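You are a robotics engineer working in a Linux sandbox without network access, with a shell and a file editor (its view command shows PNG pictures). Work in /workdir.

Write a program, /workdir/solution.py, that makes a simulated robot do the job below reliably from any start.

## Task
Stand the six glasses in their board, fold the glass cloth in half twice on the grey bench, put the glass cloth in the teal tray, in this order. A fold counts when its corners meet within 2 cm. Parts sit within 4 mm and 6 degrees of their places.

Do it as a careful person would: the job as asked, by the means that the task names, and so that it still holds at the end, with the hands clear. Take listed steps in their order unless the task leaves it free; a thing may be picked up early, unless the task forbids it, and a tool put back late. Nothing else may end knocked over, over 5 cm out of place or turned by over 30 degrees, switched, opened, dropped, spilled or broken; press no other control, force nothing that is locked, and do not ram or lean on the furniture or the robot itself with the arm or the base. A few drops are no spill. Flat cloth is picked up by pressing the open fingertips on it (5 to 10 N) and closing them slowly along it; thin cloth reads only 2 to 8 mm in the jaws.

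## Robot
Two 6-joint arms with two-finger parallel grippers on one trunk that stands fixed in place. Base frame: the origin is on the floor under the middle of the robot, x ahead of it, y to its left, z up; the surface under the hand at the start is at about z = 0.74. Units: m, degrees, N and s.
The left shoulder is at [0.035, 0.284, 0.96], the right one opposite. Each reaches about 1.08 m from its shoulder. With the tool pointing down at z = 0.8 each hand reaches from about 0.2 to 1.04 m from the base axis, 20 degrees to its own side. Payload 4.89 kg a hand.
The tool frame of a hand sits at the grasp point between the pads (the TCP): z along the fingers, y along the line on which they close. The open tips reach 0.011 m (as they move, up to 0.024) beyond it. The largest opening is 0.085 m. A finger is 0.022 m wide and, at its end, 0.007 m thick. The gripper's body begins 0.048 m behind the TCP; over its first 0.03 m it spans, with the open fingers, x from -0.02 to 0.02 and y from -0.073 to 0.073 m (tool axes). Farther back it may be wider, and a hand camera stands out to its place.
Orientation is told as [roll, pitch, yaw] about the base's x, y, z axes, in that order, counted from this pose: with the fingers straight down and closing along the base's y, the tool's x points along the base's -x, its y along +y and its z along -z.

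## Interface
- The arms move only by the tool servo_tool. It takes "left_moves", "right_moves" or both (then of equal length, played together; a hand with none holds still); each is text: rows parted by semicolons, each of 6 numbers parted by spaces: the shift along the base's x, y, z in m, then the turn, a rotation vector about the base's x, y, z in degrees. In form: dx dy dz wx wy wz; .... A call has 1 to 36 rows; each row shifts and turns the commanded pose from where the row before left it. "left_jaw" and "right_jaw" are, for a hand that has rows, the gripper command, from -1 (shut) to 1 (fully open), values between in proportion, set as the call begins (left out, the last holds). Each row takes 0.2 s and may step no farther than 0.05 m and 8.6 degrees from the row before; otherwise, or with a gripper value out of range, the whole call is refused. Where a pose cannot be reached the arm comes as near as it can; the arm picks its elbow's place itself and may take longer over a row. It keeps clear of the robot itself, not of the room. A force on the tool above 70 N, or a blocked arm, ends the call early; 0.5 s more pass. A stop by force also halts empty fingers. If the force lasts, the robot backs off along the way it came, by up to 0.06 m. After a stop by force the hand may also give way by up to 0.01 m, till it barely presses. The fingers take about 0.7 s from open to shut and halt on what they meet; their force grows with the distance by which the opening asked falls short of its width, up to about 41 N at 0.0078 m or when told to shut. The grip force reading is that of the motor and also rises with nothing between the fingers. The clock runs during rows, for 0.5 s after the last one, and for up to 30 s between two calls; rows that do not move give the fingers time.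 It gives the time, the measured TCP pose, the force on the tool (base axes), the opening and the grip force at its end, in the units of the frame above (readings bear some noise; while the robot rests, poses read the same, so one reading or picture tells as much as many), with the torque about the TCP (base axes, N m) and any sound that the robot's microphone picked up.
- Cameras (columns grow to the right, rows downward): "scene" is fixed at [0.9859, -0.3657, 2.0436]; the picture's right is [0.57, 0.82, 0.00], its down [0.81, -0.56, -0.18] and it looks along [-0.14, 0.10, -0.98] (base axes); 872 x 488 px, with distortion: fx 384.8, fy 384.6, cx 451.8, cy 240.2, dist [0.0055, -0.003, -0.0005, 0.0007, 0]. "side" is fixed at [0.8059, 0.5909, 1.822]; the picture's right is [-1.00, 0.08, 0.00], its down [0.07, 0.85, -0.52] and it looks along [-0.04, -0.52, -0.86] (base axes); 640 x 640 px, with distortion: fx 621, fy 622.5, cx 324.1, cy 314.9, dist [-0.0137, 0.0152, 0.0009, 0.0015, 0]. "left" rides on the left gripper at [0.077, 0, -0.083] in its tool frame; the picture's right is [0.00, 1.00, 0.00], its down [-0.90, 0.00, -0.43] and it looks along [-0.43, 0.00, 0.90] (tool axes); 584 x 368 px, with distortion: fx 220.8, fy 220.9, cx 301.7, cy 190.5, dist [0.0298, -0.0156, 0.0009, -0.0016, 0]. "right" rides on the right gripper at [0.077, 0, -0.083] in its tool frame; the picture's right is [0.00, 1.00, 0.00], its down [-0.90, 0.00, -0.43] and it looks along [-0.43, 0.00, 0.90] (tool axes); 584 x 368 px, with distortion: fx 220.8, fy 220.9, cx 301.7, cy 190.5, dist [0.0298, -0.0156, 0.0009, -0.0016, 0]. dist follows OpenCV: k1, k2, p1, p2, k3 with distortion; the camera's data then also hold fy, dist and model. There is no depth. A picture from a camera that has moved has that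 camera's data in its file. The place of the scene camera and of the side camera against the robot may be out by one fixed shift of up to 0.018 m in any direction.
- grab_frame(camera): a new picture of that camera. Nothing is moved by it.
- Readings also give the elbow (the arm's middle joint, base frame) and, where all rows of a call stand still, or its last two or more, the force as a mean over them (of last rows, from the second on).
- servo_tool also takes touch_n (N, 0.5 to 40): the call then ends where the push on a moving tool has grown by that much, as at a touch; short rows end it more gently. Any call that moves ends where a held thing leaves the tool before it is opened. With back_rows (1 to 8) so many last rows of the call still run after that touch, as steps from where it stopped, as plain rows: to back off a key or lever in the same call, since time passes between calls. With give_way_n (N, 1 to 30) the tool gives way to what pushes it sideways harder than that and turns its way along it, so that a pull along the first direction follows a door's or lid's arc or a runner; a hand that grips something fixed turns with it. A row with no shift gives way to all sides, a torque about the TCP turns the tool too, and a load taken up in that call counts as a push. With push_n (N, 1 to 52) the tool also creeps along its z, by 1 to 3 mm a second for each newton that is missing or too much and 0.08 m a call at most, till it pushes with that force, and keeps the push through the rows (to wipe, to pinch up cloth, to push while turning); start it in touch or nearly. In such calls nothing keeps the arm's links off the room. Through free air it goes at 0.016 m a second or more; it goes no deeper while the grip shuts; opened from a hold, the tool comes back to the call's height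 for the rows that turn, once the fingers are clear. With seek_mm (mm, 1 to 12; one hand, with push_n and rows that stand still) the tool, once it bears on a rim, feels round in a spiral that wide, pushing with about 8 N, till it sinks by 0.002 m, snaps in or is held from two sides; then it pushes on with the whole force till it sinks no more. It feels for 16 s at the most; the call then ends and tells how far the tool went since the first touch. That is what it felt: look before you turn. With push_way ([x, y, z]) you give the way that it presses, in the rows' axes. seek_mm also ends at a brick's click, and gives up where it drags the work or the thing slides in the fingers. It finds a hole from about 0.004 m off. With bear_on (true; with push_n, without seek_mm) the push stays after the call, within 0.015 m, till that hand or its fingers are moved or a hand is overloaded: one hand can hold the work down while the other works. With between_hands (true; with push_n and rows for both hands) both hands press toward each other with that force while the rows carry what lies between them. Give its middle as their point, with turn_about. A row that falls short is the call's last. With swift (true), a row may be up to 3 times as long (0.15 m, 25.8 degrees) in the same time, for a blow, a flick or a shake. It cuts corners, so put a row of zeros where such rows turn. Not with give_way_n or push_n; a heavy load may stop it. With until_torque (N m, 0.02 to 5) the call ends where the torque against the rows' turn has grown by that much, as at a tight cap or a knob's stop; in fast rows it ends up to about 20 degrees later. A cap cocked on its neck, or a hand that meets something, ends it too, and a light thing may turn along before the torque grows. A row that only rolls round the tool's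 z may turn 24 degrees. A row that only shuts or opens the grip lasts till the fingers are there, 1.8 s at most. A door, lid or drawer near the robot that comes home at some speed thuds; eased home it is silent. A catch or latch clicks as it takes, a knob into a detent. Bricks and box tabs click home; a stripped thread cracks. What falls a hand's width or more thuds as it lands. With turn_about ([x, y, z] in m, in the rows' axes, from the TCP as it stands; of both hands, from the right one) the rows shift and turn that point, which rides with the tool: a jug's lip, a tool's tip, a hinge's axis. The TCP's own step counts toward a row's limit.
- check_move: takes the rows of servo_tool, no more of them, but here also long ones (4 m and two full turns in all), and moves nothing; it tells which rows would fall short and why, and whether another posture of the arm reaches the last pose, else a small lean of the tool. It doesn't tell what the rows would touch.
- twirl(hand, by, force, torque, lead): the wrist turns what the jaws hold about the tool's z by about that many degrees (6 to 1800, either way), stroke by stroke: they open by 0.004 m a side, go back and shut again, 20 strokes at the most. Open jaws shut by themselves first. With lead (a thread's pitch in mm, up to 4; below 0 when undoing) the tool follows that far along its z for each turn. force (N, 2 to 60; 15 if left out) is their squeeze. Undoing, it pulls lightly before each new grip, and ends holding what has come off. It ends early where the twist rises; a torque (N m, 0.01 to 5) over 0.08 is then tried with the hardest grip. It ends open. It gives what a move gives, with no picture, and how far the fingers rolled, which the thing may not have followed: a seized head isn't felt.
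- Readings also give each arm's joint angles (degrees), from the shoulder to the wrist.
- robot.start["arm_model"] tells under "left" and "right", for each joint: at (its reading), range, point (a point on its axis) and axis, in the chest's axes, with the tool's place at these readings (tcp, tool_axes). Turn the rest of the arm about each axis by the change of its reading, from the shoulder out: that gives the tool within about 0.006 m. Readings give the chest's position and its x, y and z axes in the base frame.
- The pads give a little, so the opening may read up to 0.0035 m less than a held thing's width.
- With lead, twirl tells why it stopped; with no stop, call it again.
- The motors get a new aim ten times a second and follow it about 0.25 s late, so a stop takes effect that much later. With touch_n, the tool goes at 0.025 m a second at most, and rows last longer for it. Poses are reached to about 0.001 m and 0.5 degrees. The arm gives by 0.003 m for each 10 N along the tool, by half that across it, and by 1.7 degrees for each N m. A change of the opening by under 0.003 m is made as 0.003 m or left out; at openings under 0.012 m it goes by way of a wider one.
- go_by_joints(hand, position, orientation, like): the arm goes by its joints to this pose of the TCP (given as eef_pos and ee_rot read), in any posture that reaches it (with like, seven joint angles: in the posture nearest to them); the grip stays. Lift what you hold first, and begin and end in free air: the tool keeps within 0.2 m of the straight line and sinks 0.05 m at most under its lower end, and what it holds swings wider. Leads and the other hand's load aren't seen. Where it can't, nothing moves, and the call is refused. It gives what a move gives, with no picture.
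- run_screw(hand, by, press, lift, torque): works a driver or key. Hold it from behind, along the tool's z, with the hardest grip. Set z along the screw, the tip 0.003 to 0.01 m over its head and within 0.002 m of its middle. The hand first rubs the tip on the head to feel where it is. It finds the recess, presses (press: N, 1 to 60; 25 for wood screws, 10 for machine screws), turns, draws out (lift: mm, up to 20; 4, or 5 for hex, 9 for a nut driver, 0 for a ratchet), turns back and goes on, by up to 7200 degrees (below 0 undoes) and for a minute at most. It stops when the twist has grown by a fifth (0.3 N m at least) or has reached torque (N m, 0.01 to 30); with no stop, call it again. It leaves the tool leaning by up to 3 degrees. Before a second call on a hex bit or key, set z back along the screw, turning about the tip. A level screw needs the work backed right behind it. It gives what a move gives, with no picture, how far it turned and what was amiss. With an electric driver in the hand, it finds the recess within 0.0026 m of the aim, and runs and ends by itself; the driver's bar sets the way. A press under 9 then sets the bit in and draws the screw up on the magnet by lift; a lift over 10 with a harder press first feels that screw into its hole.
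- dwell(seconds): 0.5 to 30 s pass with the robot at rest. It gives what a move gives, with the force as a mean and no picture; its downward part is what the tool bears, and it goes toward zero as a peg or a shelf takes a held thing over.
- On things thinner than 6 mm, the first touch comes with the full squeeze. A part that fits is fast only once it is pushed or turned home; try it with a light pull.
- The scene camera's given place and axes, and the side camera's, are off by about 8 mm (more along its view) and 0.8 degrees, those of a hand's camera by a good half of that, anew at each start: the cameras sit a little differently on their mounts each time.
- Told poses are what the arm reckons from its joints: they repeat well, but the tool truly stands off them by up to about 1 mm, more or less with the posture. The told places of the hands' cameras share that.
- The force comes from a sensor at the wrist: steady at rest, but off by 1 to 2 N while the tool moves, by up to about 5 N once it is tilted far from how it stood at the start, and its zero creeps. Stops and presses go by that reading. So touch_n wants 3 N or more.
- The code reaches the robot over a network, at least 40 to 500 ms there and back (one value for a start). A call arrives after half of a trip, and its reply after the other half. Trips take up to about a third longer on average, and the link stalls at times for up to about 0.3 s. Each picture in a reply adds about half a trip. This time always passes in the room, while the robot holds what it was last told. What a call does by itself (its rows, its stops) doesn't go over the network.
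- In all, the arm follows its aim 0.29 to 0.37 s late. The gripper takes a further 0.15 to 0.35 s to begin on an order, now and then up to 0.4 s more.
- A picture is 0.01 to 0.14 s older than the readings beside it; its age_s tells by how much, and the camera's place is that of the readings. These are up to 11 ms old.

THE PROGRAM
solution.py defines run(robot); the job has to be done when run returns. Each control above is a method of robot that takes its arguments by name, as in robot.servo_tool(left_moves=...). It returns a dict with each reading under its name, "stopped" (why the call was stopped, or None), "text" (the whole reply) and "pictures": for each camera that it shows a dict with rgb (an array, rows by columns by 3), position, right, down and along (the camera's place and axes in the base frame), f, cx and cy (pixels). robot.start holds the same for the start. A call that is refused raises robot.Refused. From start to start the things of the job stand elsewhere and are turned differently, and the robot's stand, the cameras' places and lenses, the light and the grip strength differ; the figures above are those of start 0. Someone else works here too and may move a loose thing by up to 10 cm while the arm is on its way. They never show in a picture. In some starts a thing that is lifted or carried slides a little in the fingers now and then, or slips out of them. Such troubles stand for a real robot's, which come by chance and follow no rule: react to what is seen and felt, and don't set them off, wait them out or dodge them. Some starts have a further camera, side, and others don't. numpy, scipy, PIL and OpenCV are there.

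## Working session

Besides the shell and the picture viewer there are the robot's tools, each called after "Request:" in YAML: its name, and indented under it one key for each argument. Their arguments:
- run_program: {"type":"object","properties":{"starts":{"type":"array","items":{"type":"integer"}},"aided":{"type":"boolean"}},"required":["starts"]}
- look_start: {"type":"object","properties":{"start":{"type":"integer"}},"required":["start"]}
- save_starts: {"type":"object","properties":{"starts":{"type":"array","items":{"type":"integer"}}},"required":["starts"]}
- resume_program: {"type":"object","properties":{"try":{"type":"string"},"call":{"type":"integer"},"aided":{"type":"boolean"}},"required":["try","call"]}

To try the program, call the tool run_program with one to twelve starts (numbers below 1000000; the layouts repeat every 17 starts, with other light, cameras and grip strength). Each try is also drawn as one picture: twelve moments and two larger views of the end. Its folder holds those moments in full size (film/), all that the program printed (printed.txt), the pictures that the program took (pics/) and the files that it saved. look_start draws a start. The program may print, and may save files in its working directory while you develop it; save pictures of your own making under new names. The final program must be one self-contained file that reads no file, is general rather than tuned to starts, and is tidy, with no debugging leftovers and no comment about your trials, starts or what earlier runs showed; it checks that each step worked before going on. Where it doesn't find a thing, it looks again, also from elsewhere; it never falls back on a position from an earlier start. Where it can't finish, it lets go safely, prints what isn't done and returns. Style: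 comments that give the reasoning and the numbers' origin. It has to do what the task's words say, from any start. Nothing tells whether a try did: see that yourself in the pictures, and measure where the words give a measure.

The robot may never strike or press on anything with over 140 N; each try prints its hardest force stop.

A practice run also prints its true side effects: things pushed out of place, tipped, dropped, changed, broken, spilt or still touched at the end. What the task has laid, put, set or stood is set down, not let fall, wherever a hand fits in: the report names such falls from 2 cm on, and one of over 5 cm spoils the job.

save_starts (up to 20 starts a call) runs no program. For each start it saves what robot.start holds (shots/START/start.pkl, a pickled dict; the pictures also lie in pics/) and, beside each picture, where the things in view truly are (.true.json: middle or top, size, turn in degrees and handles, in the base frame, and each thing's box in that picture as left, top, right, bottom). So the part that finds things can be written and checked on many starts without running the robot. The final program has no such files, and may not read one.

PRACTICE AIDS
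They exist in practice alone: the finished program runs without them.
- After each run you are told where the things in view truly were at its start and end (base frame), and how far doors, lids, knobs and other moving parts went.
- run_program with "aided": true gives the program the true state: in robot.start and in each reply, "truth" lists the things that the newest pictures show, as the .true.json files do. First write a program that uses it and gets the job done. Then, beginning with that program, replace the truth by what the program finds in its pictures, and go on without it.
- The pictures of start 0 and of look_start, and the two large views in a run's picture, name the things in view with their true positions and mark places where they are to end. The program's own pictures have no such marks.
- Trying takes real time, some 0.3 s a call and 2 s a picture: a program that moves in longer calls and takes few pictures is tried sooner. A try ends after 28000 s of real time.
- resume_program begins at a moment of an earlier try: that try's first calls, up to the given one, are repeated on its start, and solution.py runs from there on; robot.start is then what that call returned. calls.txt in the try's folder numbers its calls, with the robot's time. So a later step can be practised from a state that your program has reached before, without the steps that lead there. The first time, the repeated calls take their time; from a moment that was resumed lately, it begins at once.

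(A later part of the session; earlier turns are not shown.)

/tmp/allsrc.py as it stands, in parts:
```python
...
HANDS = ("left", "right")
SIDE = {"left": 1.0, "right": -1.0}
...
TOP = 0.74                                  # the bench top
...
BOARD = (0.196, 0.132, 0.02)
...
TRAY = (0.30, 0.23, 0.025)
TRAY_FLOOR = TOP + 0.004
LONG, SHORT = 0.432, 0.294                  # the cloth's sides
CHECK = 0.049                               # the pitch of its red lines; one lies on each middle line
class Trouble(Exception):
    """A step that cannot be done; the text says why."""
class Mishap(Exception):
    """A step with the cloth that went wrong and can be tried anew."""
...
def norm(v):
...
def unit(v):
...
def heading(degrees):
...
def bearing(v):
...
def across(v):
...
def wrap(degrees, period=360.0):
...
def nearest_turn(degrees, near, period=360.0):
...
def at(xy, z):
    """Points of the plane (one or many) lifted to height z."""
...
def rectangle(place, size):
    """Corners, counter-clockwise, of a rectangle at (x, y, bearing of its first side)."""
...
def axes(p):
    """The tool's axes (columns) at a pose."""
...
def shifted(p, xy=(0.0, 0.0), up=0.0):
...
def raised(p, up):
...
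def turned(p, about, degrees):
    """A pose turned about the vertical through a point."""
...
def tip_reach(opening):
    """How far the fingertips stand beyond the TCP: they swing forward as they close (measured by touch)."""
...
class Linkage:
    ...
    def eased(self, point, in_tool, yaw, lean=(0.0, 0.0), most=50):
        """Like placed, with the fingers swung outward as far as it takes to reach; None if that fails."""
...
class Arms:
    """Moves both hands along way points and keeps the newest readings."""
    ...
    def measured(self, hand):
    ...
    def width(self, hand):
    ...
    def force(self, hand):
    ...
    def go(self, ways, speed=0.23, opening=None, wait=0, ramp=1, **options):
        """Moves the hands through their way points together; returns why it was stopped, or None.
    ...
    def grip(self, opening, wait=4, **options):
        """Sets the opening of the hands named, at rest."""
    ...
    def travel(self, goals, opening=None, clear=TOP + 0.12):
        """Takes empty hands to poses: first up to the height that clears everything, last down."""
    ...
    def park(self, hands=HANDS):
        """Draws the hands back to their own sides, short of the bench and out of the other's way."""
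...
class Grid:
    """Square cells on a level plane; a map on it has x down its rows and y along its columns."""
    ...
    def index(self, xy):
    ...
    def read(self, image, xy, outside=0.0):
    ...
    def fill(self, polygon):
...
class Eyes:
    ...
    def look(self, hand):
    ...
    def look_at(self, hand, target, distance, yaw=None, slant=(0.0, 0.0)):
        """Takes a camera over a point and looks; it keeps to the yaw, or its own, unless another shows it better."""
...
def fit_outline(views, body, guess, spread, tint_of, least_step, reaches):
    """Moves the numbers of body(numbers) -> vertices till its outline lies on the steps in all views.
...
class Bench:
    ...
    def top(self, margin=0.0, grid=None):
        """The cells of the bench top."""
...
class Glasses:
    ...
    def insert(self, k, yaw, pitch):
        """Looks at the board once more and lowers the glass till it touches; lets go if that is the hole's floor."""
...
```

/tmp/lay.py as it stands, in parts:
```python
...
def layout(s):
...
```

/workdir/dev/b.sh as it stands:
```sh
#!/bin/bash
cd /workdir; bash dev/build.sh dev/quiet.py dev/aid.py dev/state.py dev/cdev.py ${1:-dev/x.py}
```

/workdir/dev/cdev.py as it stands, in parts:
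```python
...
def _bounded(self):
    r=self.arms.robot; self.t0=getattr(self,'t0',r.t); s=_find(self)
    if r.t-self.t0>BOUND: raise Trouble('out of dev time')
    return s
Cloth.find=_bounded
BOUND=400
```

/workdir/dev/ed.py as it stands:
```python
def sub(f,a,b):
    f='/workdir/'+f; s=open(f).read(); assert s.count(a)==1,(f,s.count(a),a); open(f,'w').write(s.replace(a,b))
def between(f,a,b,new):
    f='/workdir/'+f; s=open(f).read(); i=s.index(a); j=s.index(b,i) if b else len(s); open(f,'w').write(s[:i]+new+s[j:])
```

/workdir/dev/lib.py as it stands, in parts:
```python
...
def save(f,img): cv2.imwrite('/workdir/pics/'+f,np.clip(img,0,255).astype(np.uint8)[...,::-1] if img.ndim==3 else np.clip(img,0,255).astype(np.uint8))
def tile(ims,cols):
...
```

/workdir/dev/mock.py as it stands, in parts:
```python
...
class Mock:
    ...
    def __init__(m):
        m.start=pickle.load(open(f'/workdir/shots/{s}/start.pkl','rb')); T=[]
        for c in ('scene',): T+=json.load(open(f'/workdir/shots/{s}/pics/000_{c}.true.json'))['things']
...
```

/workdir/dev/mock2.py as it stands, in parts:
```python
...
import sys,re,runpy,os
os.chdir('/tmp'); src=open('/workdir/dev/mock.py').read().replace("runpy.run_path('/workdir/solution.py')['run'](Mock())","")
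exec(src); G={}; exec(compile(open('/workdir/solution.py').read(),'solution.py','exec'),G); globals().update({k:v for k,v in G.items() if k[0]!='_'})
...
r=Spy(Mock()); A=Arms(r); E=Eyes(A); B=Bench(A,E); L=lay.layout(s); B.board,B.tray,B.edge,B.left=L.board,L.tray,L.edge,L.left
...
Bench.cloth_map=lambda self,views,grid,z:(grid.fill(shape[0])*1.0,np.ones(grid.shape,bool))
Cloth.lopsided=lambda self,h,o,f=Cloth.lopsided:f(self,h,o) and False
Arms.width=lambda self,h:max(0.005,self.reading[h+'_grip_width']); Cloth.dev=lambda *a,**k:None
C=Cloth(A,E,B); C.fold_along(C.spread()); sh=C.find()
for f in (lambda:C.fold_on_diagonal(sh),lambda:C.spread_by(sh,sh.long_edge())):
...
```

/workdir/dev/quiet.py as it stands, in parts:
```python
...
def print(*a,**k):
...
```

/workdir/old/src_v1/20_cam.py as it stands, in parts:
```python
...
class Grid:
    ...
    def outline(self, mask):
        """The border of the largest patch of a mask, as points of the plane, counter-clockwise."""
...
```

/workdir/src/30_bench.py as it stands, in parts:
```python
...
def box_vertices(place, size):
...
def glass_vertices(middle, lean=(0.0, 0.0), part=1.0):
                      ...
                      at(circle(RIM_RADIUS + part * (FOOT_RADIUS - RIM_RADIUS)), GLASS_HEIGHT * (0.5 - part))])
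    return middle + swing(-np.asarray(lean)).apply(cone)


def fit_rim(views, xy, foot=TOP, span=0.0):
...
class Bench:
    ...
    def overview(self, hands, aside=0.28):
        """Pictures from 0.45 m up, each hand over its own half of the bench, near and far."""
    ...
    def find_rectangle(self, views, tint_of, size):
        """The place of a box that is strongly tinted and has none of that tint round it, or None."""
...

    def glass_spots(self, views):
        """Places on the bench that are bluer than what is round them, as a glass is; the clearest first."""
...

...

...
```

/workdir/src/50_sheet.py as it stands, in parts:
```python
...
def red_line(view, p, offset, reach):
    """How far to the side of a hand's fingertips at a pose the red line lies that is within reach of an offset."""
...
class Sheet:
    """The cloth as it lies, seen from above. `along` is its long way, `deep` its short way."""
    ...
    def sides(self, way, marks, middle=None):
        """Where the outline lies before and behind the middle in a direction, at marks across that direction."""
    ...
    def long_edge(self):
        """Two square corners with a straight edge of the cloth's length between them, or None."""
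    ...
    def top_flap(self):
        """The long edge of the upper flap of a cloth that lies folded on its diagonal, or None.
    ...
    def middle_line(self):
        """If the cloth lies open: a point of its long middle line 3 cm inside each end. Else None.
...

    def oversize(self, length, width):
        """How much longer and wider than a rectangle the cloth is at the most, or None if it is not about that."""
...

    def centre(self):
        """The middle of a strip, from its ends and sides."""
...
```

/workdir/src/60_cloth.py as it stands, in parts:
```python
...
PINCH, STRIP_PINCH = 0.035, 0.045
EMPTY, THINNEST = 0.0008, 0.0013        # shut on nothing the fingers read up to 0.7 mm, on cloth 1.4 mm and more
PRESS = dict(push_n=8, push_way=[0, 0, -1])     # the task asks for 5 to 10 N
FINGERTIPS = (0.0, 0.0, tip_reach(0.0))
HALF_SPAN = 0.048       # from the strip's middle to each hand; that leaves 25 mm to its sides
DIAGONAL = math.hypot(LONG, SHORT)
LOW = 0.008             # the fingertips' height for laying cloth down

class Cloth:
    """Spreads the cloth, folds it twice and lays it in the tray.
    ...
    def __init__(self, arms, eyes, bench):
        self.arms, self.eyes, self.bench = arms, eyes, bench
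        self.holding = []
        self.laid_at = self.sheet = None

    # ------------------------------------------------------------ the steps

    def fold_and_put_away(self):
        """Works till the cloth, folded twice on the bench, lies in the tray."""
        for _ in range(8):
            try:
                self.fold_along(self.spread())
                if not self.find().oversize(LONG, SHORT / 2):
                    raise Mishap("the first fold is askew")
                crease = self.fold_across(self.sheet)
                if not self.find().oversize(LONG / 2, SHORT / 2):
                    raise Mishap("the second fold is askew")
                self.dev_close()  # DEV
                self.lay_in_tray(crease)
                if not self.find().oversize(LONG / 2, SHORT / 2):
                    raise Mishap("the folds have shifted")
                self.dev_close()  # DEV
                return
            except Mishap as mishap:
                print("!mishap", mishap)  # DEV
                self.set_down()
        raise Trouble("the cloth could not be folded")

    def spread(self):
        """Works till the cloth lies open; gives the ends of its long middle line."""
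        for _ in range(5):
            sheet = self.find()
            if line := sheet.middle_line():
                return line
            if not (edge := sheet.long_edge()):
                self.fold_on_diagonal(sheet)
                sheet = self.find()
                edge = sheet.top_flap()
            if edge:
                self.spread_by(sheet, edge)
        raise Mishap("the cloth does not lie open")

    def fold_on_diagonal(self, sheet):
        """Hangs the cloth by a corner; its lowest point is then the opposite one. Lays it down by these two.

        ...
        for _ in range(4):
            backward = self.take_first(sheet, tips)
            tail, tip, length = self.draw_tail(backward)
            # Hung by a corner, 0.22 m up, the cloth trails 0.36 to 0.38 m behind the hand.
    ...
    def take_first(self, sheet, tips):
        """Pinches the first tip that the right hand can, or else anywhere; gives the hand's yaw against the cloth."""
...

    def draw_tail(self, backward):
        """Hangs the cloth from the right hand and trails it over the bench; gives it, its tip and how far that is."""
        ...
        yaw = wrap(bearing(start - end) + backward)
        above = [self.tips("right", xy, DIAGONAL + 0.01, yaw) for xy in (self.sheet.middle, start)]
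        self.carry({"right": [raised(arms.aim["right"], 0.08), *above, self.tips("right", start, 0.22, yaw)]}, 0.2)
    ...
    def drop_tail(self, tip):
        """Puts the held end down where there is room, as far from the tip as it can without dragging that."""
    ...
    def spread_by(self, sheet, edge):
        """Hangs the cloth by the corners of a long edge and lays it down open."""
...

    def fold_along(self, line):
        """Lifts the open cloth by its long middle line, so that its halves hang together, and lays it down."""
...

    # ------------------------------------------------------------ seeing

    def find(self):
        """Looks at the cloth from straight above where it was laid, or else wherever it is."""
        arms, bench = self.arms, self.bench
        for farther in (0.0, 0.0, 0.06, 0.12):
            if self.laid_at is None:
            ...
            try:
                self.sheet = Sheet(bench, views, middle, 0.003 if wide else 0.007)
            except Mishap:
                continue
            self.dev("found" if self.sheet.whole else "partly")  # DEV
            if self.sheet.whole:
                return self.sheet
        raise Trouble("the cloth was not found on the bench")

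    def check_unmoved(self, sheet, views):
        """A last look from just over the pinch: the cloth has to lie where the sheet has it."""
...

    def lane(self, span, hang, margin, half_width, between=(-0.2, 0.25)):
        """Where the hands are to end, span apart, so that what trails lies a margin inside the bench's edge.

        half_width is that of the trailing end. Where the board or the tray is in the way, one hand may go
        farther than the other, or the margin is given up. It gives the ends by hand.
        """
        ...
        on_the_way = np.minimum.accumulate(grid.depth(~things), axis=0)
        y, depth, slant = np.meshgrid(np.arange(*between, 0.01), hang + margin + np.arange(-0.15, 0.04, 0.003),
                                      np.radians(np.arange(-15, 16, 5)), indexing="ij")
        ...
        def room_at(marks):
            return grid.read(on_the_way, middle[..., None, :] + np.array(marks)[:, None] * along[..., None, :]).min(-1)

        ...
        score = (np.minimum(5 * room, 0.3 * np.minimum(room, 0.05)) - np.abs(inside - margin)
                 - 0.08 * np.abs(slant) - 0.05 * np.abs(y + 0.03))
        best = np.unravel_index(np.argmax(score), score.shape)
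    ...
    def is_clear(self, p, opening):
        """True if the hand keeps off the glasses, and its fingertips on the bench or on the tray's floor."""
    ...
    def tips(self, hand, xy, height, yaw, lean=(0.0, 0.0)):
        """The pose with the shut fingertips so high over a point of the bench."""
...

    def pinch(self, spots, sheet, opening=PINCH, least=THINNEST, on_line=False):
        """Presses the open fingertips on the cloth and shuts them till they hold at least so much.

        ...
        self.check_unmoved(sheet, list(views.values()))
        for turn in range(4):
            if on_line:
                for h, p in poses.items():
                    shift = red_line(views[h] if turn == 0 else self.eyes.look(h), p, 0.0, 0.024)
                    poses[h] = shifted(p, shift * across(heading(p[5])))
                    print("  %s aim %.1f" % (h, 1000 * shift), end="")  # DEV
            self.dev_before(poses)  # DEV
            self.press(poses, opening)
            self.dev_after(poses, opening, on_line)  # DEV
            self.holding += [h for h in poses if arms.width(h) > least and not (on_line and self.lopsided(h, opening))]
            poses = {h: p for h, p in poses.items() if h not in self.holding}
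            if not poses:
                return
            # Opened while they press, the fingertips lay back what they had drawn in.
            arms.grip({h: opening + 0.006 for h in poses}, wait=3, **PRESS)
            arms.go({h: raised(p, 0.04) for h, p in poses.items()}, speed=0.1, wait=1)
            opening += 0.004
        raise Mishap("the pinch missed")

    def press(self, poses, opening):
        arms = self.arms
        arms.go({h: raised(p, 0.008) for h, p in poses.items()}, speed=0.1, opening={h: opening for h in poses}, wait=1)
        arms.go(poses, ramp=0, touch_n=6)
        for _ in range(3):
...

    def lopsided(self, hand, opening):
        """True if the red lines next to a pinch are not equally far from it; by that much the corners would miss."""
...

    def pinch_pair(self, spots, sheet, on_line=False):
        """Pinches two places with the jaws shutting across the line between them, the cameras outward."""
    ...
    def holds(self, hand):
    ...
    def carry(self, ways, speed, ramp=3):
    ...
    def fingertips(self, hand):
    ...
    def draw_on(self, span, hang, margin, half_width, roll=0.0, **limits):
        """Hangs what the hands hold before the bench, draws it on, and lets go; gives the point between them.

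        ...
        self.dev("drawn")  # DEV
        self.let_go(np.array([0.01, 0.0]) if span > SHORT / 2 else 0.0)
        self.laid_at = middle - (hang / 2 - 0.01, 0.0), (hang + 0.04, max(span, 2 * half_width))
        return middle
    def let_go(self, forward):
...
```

```bash
cd /workdir; cat > /tmp/e.py <<'E'
import sys; sys.path.insert(0,'/workdir/dev')
from ed import *
F='src/60_cloth.py'
between(F,'        self.holding = []\n        self.laid_at','    def fold_on_diagonal','''        self.holding = []
        self.laid_at = None
        self.folds = self.redraws = self.beginnings = 0

    # ------------------------------------------------------------ the steps

    def fold_and_put_away(self):
        """Works till the cloth, folded twice on the bench, lies in the tray."""
        for _ in range(30):
            try:
                if self.take_step(self.find()):
                    return
            except Mishap as mishap:
                print("!mishap", mishap)  # DEV
                self.set_down()
        raise Trouble("the cloth could not be folded")

    def take_step(self, sheet):
        """Does what comes next for the cloth as it lies; True if nothing is left to do."""
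        if self.folds:
            miss = sheet.misfit(LONG / self.folds, SHORT / 2)
            in_tray = self.bench.in_tray(sheet.outline) > 0.0
            if self.folds == 2: self.dev_close()  # DEV
            if FORCE and self.folds == 2 and not self.redraws and not in_tray and miss < 0.05: miss = 0.049  # DEV
            if SURE < miss < 0.05 and self.redraws < 3 and not in_tray:
                self.redraw(sheet)
                return False
            # Beginning anew takes long, so what is likely to do is kept, and in the end whatever there is.
            if miss > (LIKELY if self.beginnings < 3 else 0.05):
                self.folds = 0
        if self.folds == 2:
            if self.bench.in_tray(sheet.outline) > 0.97:
                return True
            self.lay_in_tray(sheet)
        elif self.folds == 1:
            self.fold_across(sheet)
        elif line := sheet.middle_line():
            self.fold_along(sheet, line)
        elif edge := sheet.long_edge():
            self.spread_by(sheet, edge)
        else:
            self.fold_on_diagonal(sheet)
            sheet = self.find()
            if edge := sheet.top_flap():
                self.spread_by(sheet, edge)
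        return False

''')
sub(F,'''            backward = self.take_first(sheet, tips)
            tail, tip, length = self.draw_tail(backward)''','''            backward = self.take_first(sheet, tips)
            tail, tip, length = self.draw_tail(sheet, backward)''')
sub(F,'def draw_tail(self, backward):','def draw_tail(self, sheet, backward):')
sub(F,'(self.sheet.middle, start)','(sheet.middle, start)')
between(F,'    def fold_along(self','    # ------------------------------------------------------------ seeing','''    def fold_along(self, sheet, line):
        """Lifts the open cloth by its long middle line, so that its halves hang together, and lays it down."""
        self.dev("line", line=line)  # DEV
        self.pinch_pair(line, sheet, on_line=True)
        self.folds, self.redraws, self.beginnings = 1, 0, self.beginnings + 1
        self.lay_folded()

    def fold_across(self, sheet):
        """Does the same with the strip's middle line; held at one point only, its halves would splay."""
        middle, yaw = sheet.centre(), bearing(sheet.deep)
        self.dev("centre", centre=sheet.centre())  # DEV
        # One hand stands behind the other; they lean apart so that the left forearm passes the right wrist.
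        self.pinch({"left": (middle + HALF_SPAN * sheet.deep, yaw - 180, (8, 4, 0)),
                    "right": (middle - HALF_SPAN * sheet.deep, yaw, (16, 20, 24))}, sheet, STRIP_PINCH, on_line=True)
        self.folds, self.redraws = 2, 0
        self.lay_folded()

    def redraw(self, sheet):
        """Hangs a fold that lies askew by its crease once more, which lets the layers fall even."""
        self.redraws += 1
        half = LONG / 2 - 0.03 if self.folds == 1 else HALF_SPAN
        self.take_crease(sheet, {h: SIDE[h] * half for h in HANDS}, 8.0 * (self.folds == 2))
        self.lay_folded()

    def lay_folded(self):
        """Lifts the crease that both hands hold, turns it square to the bench's edge and draws the cloth on."""
        arms = self.arms
        left, right = (self.fingertips(h)[:2] for h in HANDS)
        hang, half_width = (SHORT / 2, LONG / 2) if self.folds == 1 else (LONG / 2, SHORT / 4)
        lifted = {h: raised(arms.aim[h], hang + 0.02) for h in HANDS}
        self.carry(lifted, 0.15)
        self.dev("hung")  # DEV
        turn = wrap(90 - bearing(left - right))
        if abs(turn) > 10:
            self.carry({h: [turned(p, (left + right) / 2, s * turn) for s in np.linspace(0, 1, 10)]
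                        for h, p in lifted.items()}, 0.1)
        # The fingers hold 2 cm of each half. The packet needs room to swing round toward the tray.
        if self.folds == 1:
            self.draw_on(norm(left - right) + 0.002, hang - 0.02, 0.06, half_width, roll=30.0)
        else:
            self.draw_on(norm(left - right), hang - 0.02, 0.05, half_width, between=self.bench.tray[1] + np.array([0.44, 0.49]))

    def lay_in_tray(self, sheet):
        """Takes the packet by its crease and trails it over the tray's rim, which keeps the layers even."""
        self.bench.check_tray()
        tray = self.bench.tray
        forward = self.take_crease(sheet, {"right": 0.0})
        way = heading(nearest_turn(tray[2], -90.0, 180.0))
        start, end = self.fingertips("right")[:2], tray[:2] + 0.095 * way
        turn = tray[:2] - (TRAY[0] / 2 + 0.07) * way
        behind, poses = start - 0.1 * forward, []
        for point in np.vstack([np.linspace(start, turn, 12), np.linspace(turn, end, 17)[1:]]):
            # The hand turns as the packet does, which follows it like a trailer.
            lead = unit(point - behind)
            behind = point - 0.1 * lead
            height = min(0.07, 0.04 + norm(point - start), LOW + TRAY_FLOOR - TOP + 0.45 * norm(point - end))
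            poses.append(self.tips("right", point, height, bearing(lead) + 90))
        self.carry({"right": poses}, 0.12, 2)
        self.dev("laid")  # DEV
        self.let_go(0.012 * way)
        self.laid_at = tray[:2], (TRAY[1], SHORT)

''')
sub(F,'''                self.sheet = Sheet(bench, views, middle, 0.003 if wide else 0.007)
            except Mishap:
                continue
            self.dev("found" if self.sheet.whole else "partly")  # DEV
            if self.sheet.whole:
                return self.sheet
''','''                sheet = Sheet(bench, views, middle, 0.003 if wide else 0.007)
            except Mishap:
                continue
            self.dev("found" if sheet.whole else "partly")  # DEV
            if sheet.whole:
                return sheet
            self.laid_at = (sheet.middle, np.ptp(sheet.outline, axis=0)) if farther != 0.06 else None
''')
sub(F,'for farther in (0.0, 0.0, 0.06, 0.12):','for farther in (0.0, 0.04, 0.06, 0.08, 0.14):')
between(F,'        for turn in range(4):\n            if on_line','    def press(self','''        for turn in range(4):
            if on_line:
                for h, p in poses.items():
                    shift = red_line(views[h] if turn == 0 else self.eyes.look(h), p, 0.0, 0.024)
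                    poses[h] = shifted(p, shift * across(heading(p[5])))
                    print("  %s aim %.1f" % (h, 1000 * shift), end="")  # DEV
            self.dev_before(poses)  # DEV
            self.press(poses, opening)
            self.dev_after(poses, opening, on_line)  # DEV
            thin = [h for h in poses if arms.width(h) < THINNEST]
            uneven = [h for h in poses if on_line and turn < 3 and self.lopsided(h)]
            self.holding += [h for h in poses if h not in thin + uneven]
            poses = {h: p for h, p in poses.items() if h not in self.holding}
            if not poses:
                return
            # Opened while they press, the fingertips lay back what they had drawn in.
            arms.grip({h: opening + 0.006 for h in poses}, wait=3, **PRESS)
            arms.go({h: raised(p, 0.04) for h, p in poses.items()}, speed=0.1, wait=1)
            opening += 0.004 if thin else -0.003
        self.let_go(0.0) if on_line else None
        raise Mishap("the pinch missed")

''')
sub(F,'''        self.let_go(0.0) if on_line else None
''','''        if on_line and self.holding:
            self.let_go(0.0)
''')
sub(F,'def pinch(self, spots, sheet, opening=PINCH, least=THINNEST, on_line=False):','def pinch(self, spots, sheet, opening=PINCH, on_line=False):')
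sub(F,'shuts them till they hold at least so much.','shuts them, again if need be, till they hold it.')
between(F,'    def lopsided(self','    def pinch_pair','''    def lopsided(self, hand):
        """True for a double pleat, or if the red lines next to a pinch are not equally far from it."""
        view, p = self.eyes.look(hand), self.arms.measured(hand)
        # An even pinch draws in 15 mm from each side and reads under 4.5 mm.
        lines = [red_line(view, p, side * (CHECK - 0.018), 0.018) for side in (-1, 1)]
        print("  %s lines %.1f %.1f" % (hand, *(1000 * np.array(lines))))  # DEV
        return abs(sum(lines)) > 0.005 or self.arms.width(hand) > 0.0058

    def take_crease(self, sheet, marks, pitch=0.0):
        """Takes folded cloth by its far edge, at marks along that; gives the way in which that edge faces.

        One fingertip pins the layers, so that they cannot slide, while the other scoops the crease up against it.
        """
        arms = self.arms
        forward = max((sheet.deep, sheet.along, -sheet.along), key=lambda way: way[0])
        middle, thickness = sheet.centre(), LAYER * 2 ** self.folds

        def pose_for(hand, opening):
            edge = sheet.sides(forward, marks[hand] + np.linspace(-0.01, 0.01, 5), middle)[1].mean()
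            pin = middle + marks[hand] * across(forward) + (edge - 0.026) * forward
            yaw = bearing(forward) - 90 * SIDE[hand]
            # Rolled by a degree for each millimetre of cloth, the scooping finger skims the bench.
            lean = pitch * heading(yaw) - 900 * thickness * forward
            p = arms.linkage[hand].eased(at(pin, TOP + thickness - 0.001 + 0.00016 * pitch),
                                         (0.0, -SIDE[hand] * opening / 2, tip_reach(opening)), yaw, lean, 10)
            if p is None or not self.is_clear(p, opening):
                raise Mishap("there is no room to take the crease")
            return p

        steps = [(opening, {h: pose_for(h, opening) for h in marks}) for opening in (0.038, 0.026, 0.014, 0.0)]
        opening, poses = steps[0]
        arms.park([h for h in HANDS if h not in marks])
        arms.travel({h: raised(p, 0.04) for h, p in poses.items()}, {h: opening for h in marks})
        self.check_unmoved(sheet, [self.eyes.look(h) for h in marks])
        arms.go({h: raised(p, 0.01) for h, p in poses.items()}, speed=0.1)
        arms.go(poses, ramp=0, touch_n=10)
        print("  pin", [round(arms.force(h)[2], 1) for h in marks])  # DEV
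        for opening, poses in steps[1:]:
            arms.go(poses, opening={h: opening for h in marks}, ramp=0, wait=1 if opening else 4)
        self.holding = list(marks)
        print("  retaken", [(round(1000 * arms.width(h), 1), round(arms.force(h)[2], 1)) for h in marks])  # DEV
        self.dev("retaken", "right")  # DEV
        if not all(self.holds(h) for h in marks):
            self.let_go(0.0)
            raise Mishap("the crease was missed")
        return forward

''')
sub(F,'''        self.let_go(np.array([0.01, 0.0]) if span > SHORT / 2 else 0.0)
''','''        self.let_go(np.array([0.01, 0.0]))
''')
sub(F,'''        return middle

''','''
''')
sub(F,'''; gives the point between them.''','''.''')
sub(F,'''LOW = 0.008 ''','''LAYER = 0.0023          # the thickness of a layer, as they lie on each other
# How far the outline of a fold may exceed its size for the corners to be surely, or likely, within 2 cm.
SURE, LIKELY = 0.011, 0.016
LOW = 0.008 ''')
between('src/50_sheet.py','    def oversize(self','    def centre','''    def misfit(self, length, width):
        """How far the layers of a fold stand out beyond each other, going by its outline."""
        near, far = self.sides(self.deep, np.linspace(-0.5, 0.5, 15) * (length - 0.04))
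        right, left = self.sides(self.along, np.linspace(-0.5, 0.5, 9) * (width - 0.04))
        # Blur and the cloth's thickness make a perfect fold look 4 mm wider and 9 mm longer.
        over = [left - right - length - 0.009, far - near - width - 0.004]
        print("  oversize", (1000 * over[0]).round(), (1000 * over[1]).round())  # DEV
        return max(max(side.max(), -np.median(side)) for side in over)

''')
sub('src/30_bench.py','''    def glass_spots(self''','''    def check_tray(self):
        """Looks at the tray again, as it may have been moved."""
        view = self.eyes.look_at("right", at(self.tray, TOP), 0.36, 0.0)
        place, share = fit_outline([view], lambda p: box_vertices(p, TRAY), self.tray, (0.02, 0.02, 8.0), teal, 0.2, (16, 8, 4))
        print("  tray", place - self.tray, share)  # DEV
        if share < 0.6:
            place = self.find_rectangle([view] + self.overview(["right"]), teal, TRAY)
        if place is None:
            raise Trouble("the tray was not found")
        self.tray = place

    def in_tray(self, points):
        """The share of the points that lie within the tray."""
        return np.mean(self.grid.read(self.grid.fill(rectangle(self.tray, TRAY)), points) > 0.5)

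    def glass_spots(self''')
sub('dev/cdev.py','''    if r.t-self.t0>BOUND: raise''','''    if r.t-self.t0>BOUND+150*self.folds: raise''')
sub('dev/cdev.py','BOUND=400','BOUND=330; FORCE=True')
between('dev/mock2.py','C=Cloth(A,E,B)',None,'''C=Cloth(A,E,B); sh=C.find(); C.take_step(sh)
for f in (lambda:C.fold_on_diagonal(sh),lambda:C.spread_by(sh,sh.long_edge())):
    try: f()
    except Mishap as e: print(e); C.set_down()
shape[0]=rectangle((*m,90),(LONG,SHORT/2)); C.folds=1; C.redraw(C.find()); C.take_step(C.find())
shape[0]=rectangle((*m,0),(LONG/2,SHORT/2)); C.take_step(C.find()); C.take_step(C.find())
shape[0]=rectangle(B.tray,(LONG/2,SHORT/2)); print(C.take_step(C.find()))
C.holding=['right']; C.drop_tail(m); print('ok',r.t)
''')
E
python3 /tmp/e.py; bash dev/b.sh; sed -i 's/Cloth.lopsided=lambda self,h,o,f=Cloth.lopsided:f(self,h,o) and False/Cloth.lopsided=lambda self,h,f=Cloth.lopsided:f(self,h) and False; Bench.find_rectangle=lambda s,*a:s.tray; G["BOUND"]=1e9/' dev/mock2.py; python3 dev/mock2.py 16 2>&1 | tail -22 | cut -c1-200
```

```text
  left aim -9.0  right aim 7.0  pinch w45 left 5.0 mm 0.0 N true [327 146 118 205] moved [0 0 0 0] right 5.0 mm 0.0 N true [-325 -144 -116 -203] moved [0 0 0 0]
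  left lines -14.5 13.0
  right lines -14.0 13.0
  lane y -0.024 inside 0.047 room 0.001 slant 0
  oversize [-7. -7. -7. -7. -7. -7. -7. -7. -7.] [-2. -2. -2. -2. -2. -2. -2. -2. -2. -2. -2. -2. -2. -2. -2.]
  close 128
Traceback (most recent call last):
  File "/workdir/dev/mock2.py", line 17, in <module>
    shape[0]=rectangle((*m,0),(LONG/2,SHORT/2)); C.take_step(C.find()); C.take_step(C.find())
                                                 ~~~~~~~~~~~^^^^^^^^^^
  File "solution.py", line 1348, in take_step
    self.redraw(sheet)
    ~~~~~~~~~~~^^^^^^^
  File "solution.py", line 1461, in redraw
    self.take_crease(sheet, {h: SIDE[h] * half for h in HANDS}, 8.0 * (self.folds == 2))
    ~~~~~~~~~~~~~~~~^^^^^^^^^^^^^^^^^^^^^^^^^^^^^^^^^^^^^^^^^^^^^^^^^^^^^^^^^^^^^^^^^^^^
  File "solution.py", line 1679, in take_crease
    steps = [(opening, {h: pose_for(h, opening) for h in marks}) for opening in (0.038, 0.026, 0.014, 0.0)]
                           ~~~~~~~~^^^^^^^^^^^^
  File "solution.py", line 1676, in pose_for
    raise Mishap("there is no room to take the crease")
Mishap: there is no room to take the crease
```

```bash
cd /workdir; cat > /tmp/e.py <<'E'
import sys; sys.path.insert(0,'/workdir/dev')
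from ed import *
F='src/60_cloth.py'
sub(F,'def lane(self, span, hang, margin, half_width, between=(-0.2, 0.25)):','def lane(self, span, hang, margin, half_width, ahead=0.0, liked=-0.03):')
sub(F,'''        half_width is that of the trailing end. Where the board or the tray is in the way, one hand may go
        farther than the other, or the margin is given up. It gives the ends by hand.''','''        half_width is that of the trailing end, ahead the room wanted beyond the hands, liked the best y. Where the
        board or the tray is in the way, one hand may go farther than the other, or the margin is given up.''')
sub(F,'np.arange(*between, 0.01)','np.arange(-0.2, 0.25, 0.01)')
sub(F,'''middle[..., None, :] + np.array(marks)[:, None] * along[..., None, :]).min(-1)''','''(middle + (ahead, 0.0))[..., None, :] + np.array(marks)[:, None] * along[..., None, :]).min(-1)''')
sub(F,'0.05 * np.abs(y + 0.03))','0.05 * np.abs(y - liked))')
sub(F,'between=self.bench.tray[1] + np.array([0.44, 0.49]))','ahead=0.025, liked=self.bench.tray[1] + 0.46)')
sub(F,"The packet needs room to swing round toward the tray.","The packet needs room to be taken again and to swing round to the tray.")
between(F,'        tray = self.bench.tray\n        forward = self.take_crease','        self.dev("laid")','''        forward = self.take_crease(sheet, {"right": 0.0})
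        poses, way = self.way_to_tray(self.fingertips("right")[:2], forward)
        self.carry({"right": poses}, 0.12, 2)
''')
sub(F,'''        self.laid_at = tray[:2], (TRAY[1], SHORT)

''','''        self.laid_at = self.bench.tray[:2], (TRAY[1], SHORT)

    def way_to_tray(self, start, forward):
        """The poses that trail the packet into the tray over one of its ends, and the way in which it enters."""
        tray = self.bench.tray
        way = heading(nearest_turn(tray[2], -90.0, 180.0))
        end, turn = tray[:2] + 0.085 * way, tray[:2] - (TRAY[0] / 2 + 0.07) * way
        behind, poses = start - 0.1 * forward, []
        for point in np.vstack([np.linspace(start, turn, 12), np.linspace(turn, end, 17)[1:]]):
            # The hand turns as the packet does, which follows it like a trailer.
            lead = unit(point - behind)
            behind = point - 0.1 * lead
            height = min(0.07, 0.03 + norm(point - start), LOW + TRAY_FLOOR - TOP + 0.45 * norm(point - end))
            poses.append(self.tips("right", point, height, bearing(lead) + 90))
        return poses, way

''')
E
python3 /tmp/e.py; cat > dev/t_tray.py <<'E'
import sys; sys.path.insert(0,'/workdir/dev')
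from lay import *
import io,contextlib
ims=[]
for s in range(17):
    B=layout(s); st=pickle.load(open(f'/workdir/shots/{s}/start.pkl','rb'))
    class R: start=st
    A=Arms(R); C=Cloth(A,None,B)
    f=io.StringIO()
    with contextlib.redirect_stdout(f): e=C.lane(0.096,0.196,0.05,SHORT/4,0.025,B.tray[1]+0.46)
    m=(e['left']+e['right'])/2; P,way=C.way_to_tray(m-(0.006,0),heading(0)); P=np.array(P)
    print(s,f.getvalue().strip(),'dy %.2f'%(m[1]-B.tray[1]),'yaw %.0f..%.0f step %.0f lean %.0f'%(P[:,5].min(),P[:,5].max(),np.abs(np.diff(P[:,5])).max(),np.linalg.norm(P[:,3:5],axis=1).max()))
    g=Grid((0.35,-0.8),(1.25,0.5),0.0036); im=np.zeros(g.shape+(3,),np.uint8); im[B.top(0,g)]=90; im[g.fill(rectangle(B.tray,TRAY))]=(0,140,140); im[g.fill(rectangle(B.board,BOARD))]=(200,120,0)
    for k in list(range(0,len(P),4))+[len(P)-1]:
        p=P[k]; xy=(p[:3]+axes(p)@FINGERTIPS)[:2]; r=rectangle((*(xy-0.085*heading(p[5]-90)),p[5]-90),(0.216,0.15)); cv2.polylines(im,[g.index(r)[:,::-1].astype(np.int32)],True,(255,255,255) if k in(0,len(P)-1) else (160,160,160),1)
    cv2.putText(im,str(s),(5,20),0,0.6,(255,255,0),2); ims.append(im)
save('a.png',tile(ims,4))
E
python3 dev/t_tray.py
```

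```text
0 lane y -0.040 inside 0.050 room 0.051 slant 0 dy 0.39 yaw -1..90 step 9 lean 0
1 lane y -0.190 inside 0.050 room 0.043 slant 0 dy 0.28 yaw 5..90 step 9 lean 0
2 lane y 0.140 inside 0.050 room 0.080 slant 0 dy 0.46 yaw -19..90 step 12 lean 0
3 lane y 0.090 inside 0.050 room 0.161 slant 0 dy 0.46 yaw 10..90 step 13 lean 0
4 lane y 0.020 inside 0.050 room 0.097 slant 0 dy 0.46 yaw 5..90 step 13 lean 0
5 lane y 0.020 inside 0.050 room 0.131 slant 0 dy 0.46 yaw -1..90 step 12 lean 0
6 lane y 0.020 inside 0.050 room 0.050 slant 0 dy 0.43 yaw -11..90 step 11 lean 0
7 lane y 0.060 inside 0.050 room 0.060 slant 0 dy 0.46 yaw -8..90 step 11 lean 0
8 lane y 0.110 inside 0.050 room 0.108 slant 0 dy 0.46 yaw -0..90 step 12 lean 6
9 lane y -0.040 inside 0.050 room 0.099 slant 0 dy 0.46 yaw 7..90 step 14 lean 0
10 lane y -0.100 inside 0.050 room 0.051 slant 0 dy 0.45 yaw -1..90 step 13 lean 0
11 lane y 0.010 inside 0.050 room 0.051 slant 0 dy 0.41 yaw -7..90 step 10 lean 0
12 lane y -0.060 inside 0.050 room 0.179 slant 0 dy 0.46 yaw 8..90 step 13 lean 0
13 lane y 0.060 inside 0.050 room 0.096 slant 0 dy 0.46 yaw -9..90 step 11 lean 0
14 lane y -0.060 inside 0.050 room 0.049 slant 0 dy 0.42 yaw -1..90 step 9 lean 0
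15 lane y 0.170 inside 0.050 room 0.050 slant 0 dy 0.44 yaw -5..90 step 11 lean 14
16 lane y -0.180 inside 0.050 room 0.051 slant 0 dy 0.30 yaw 2..90 step 5 lean 0
```

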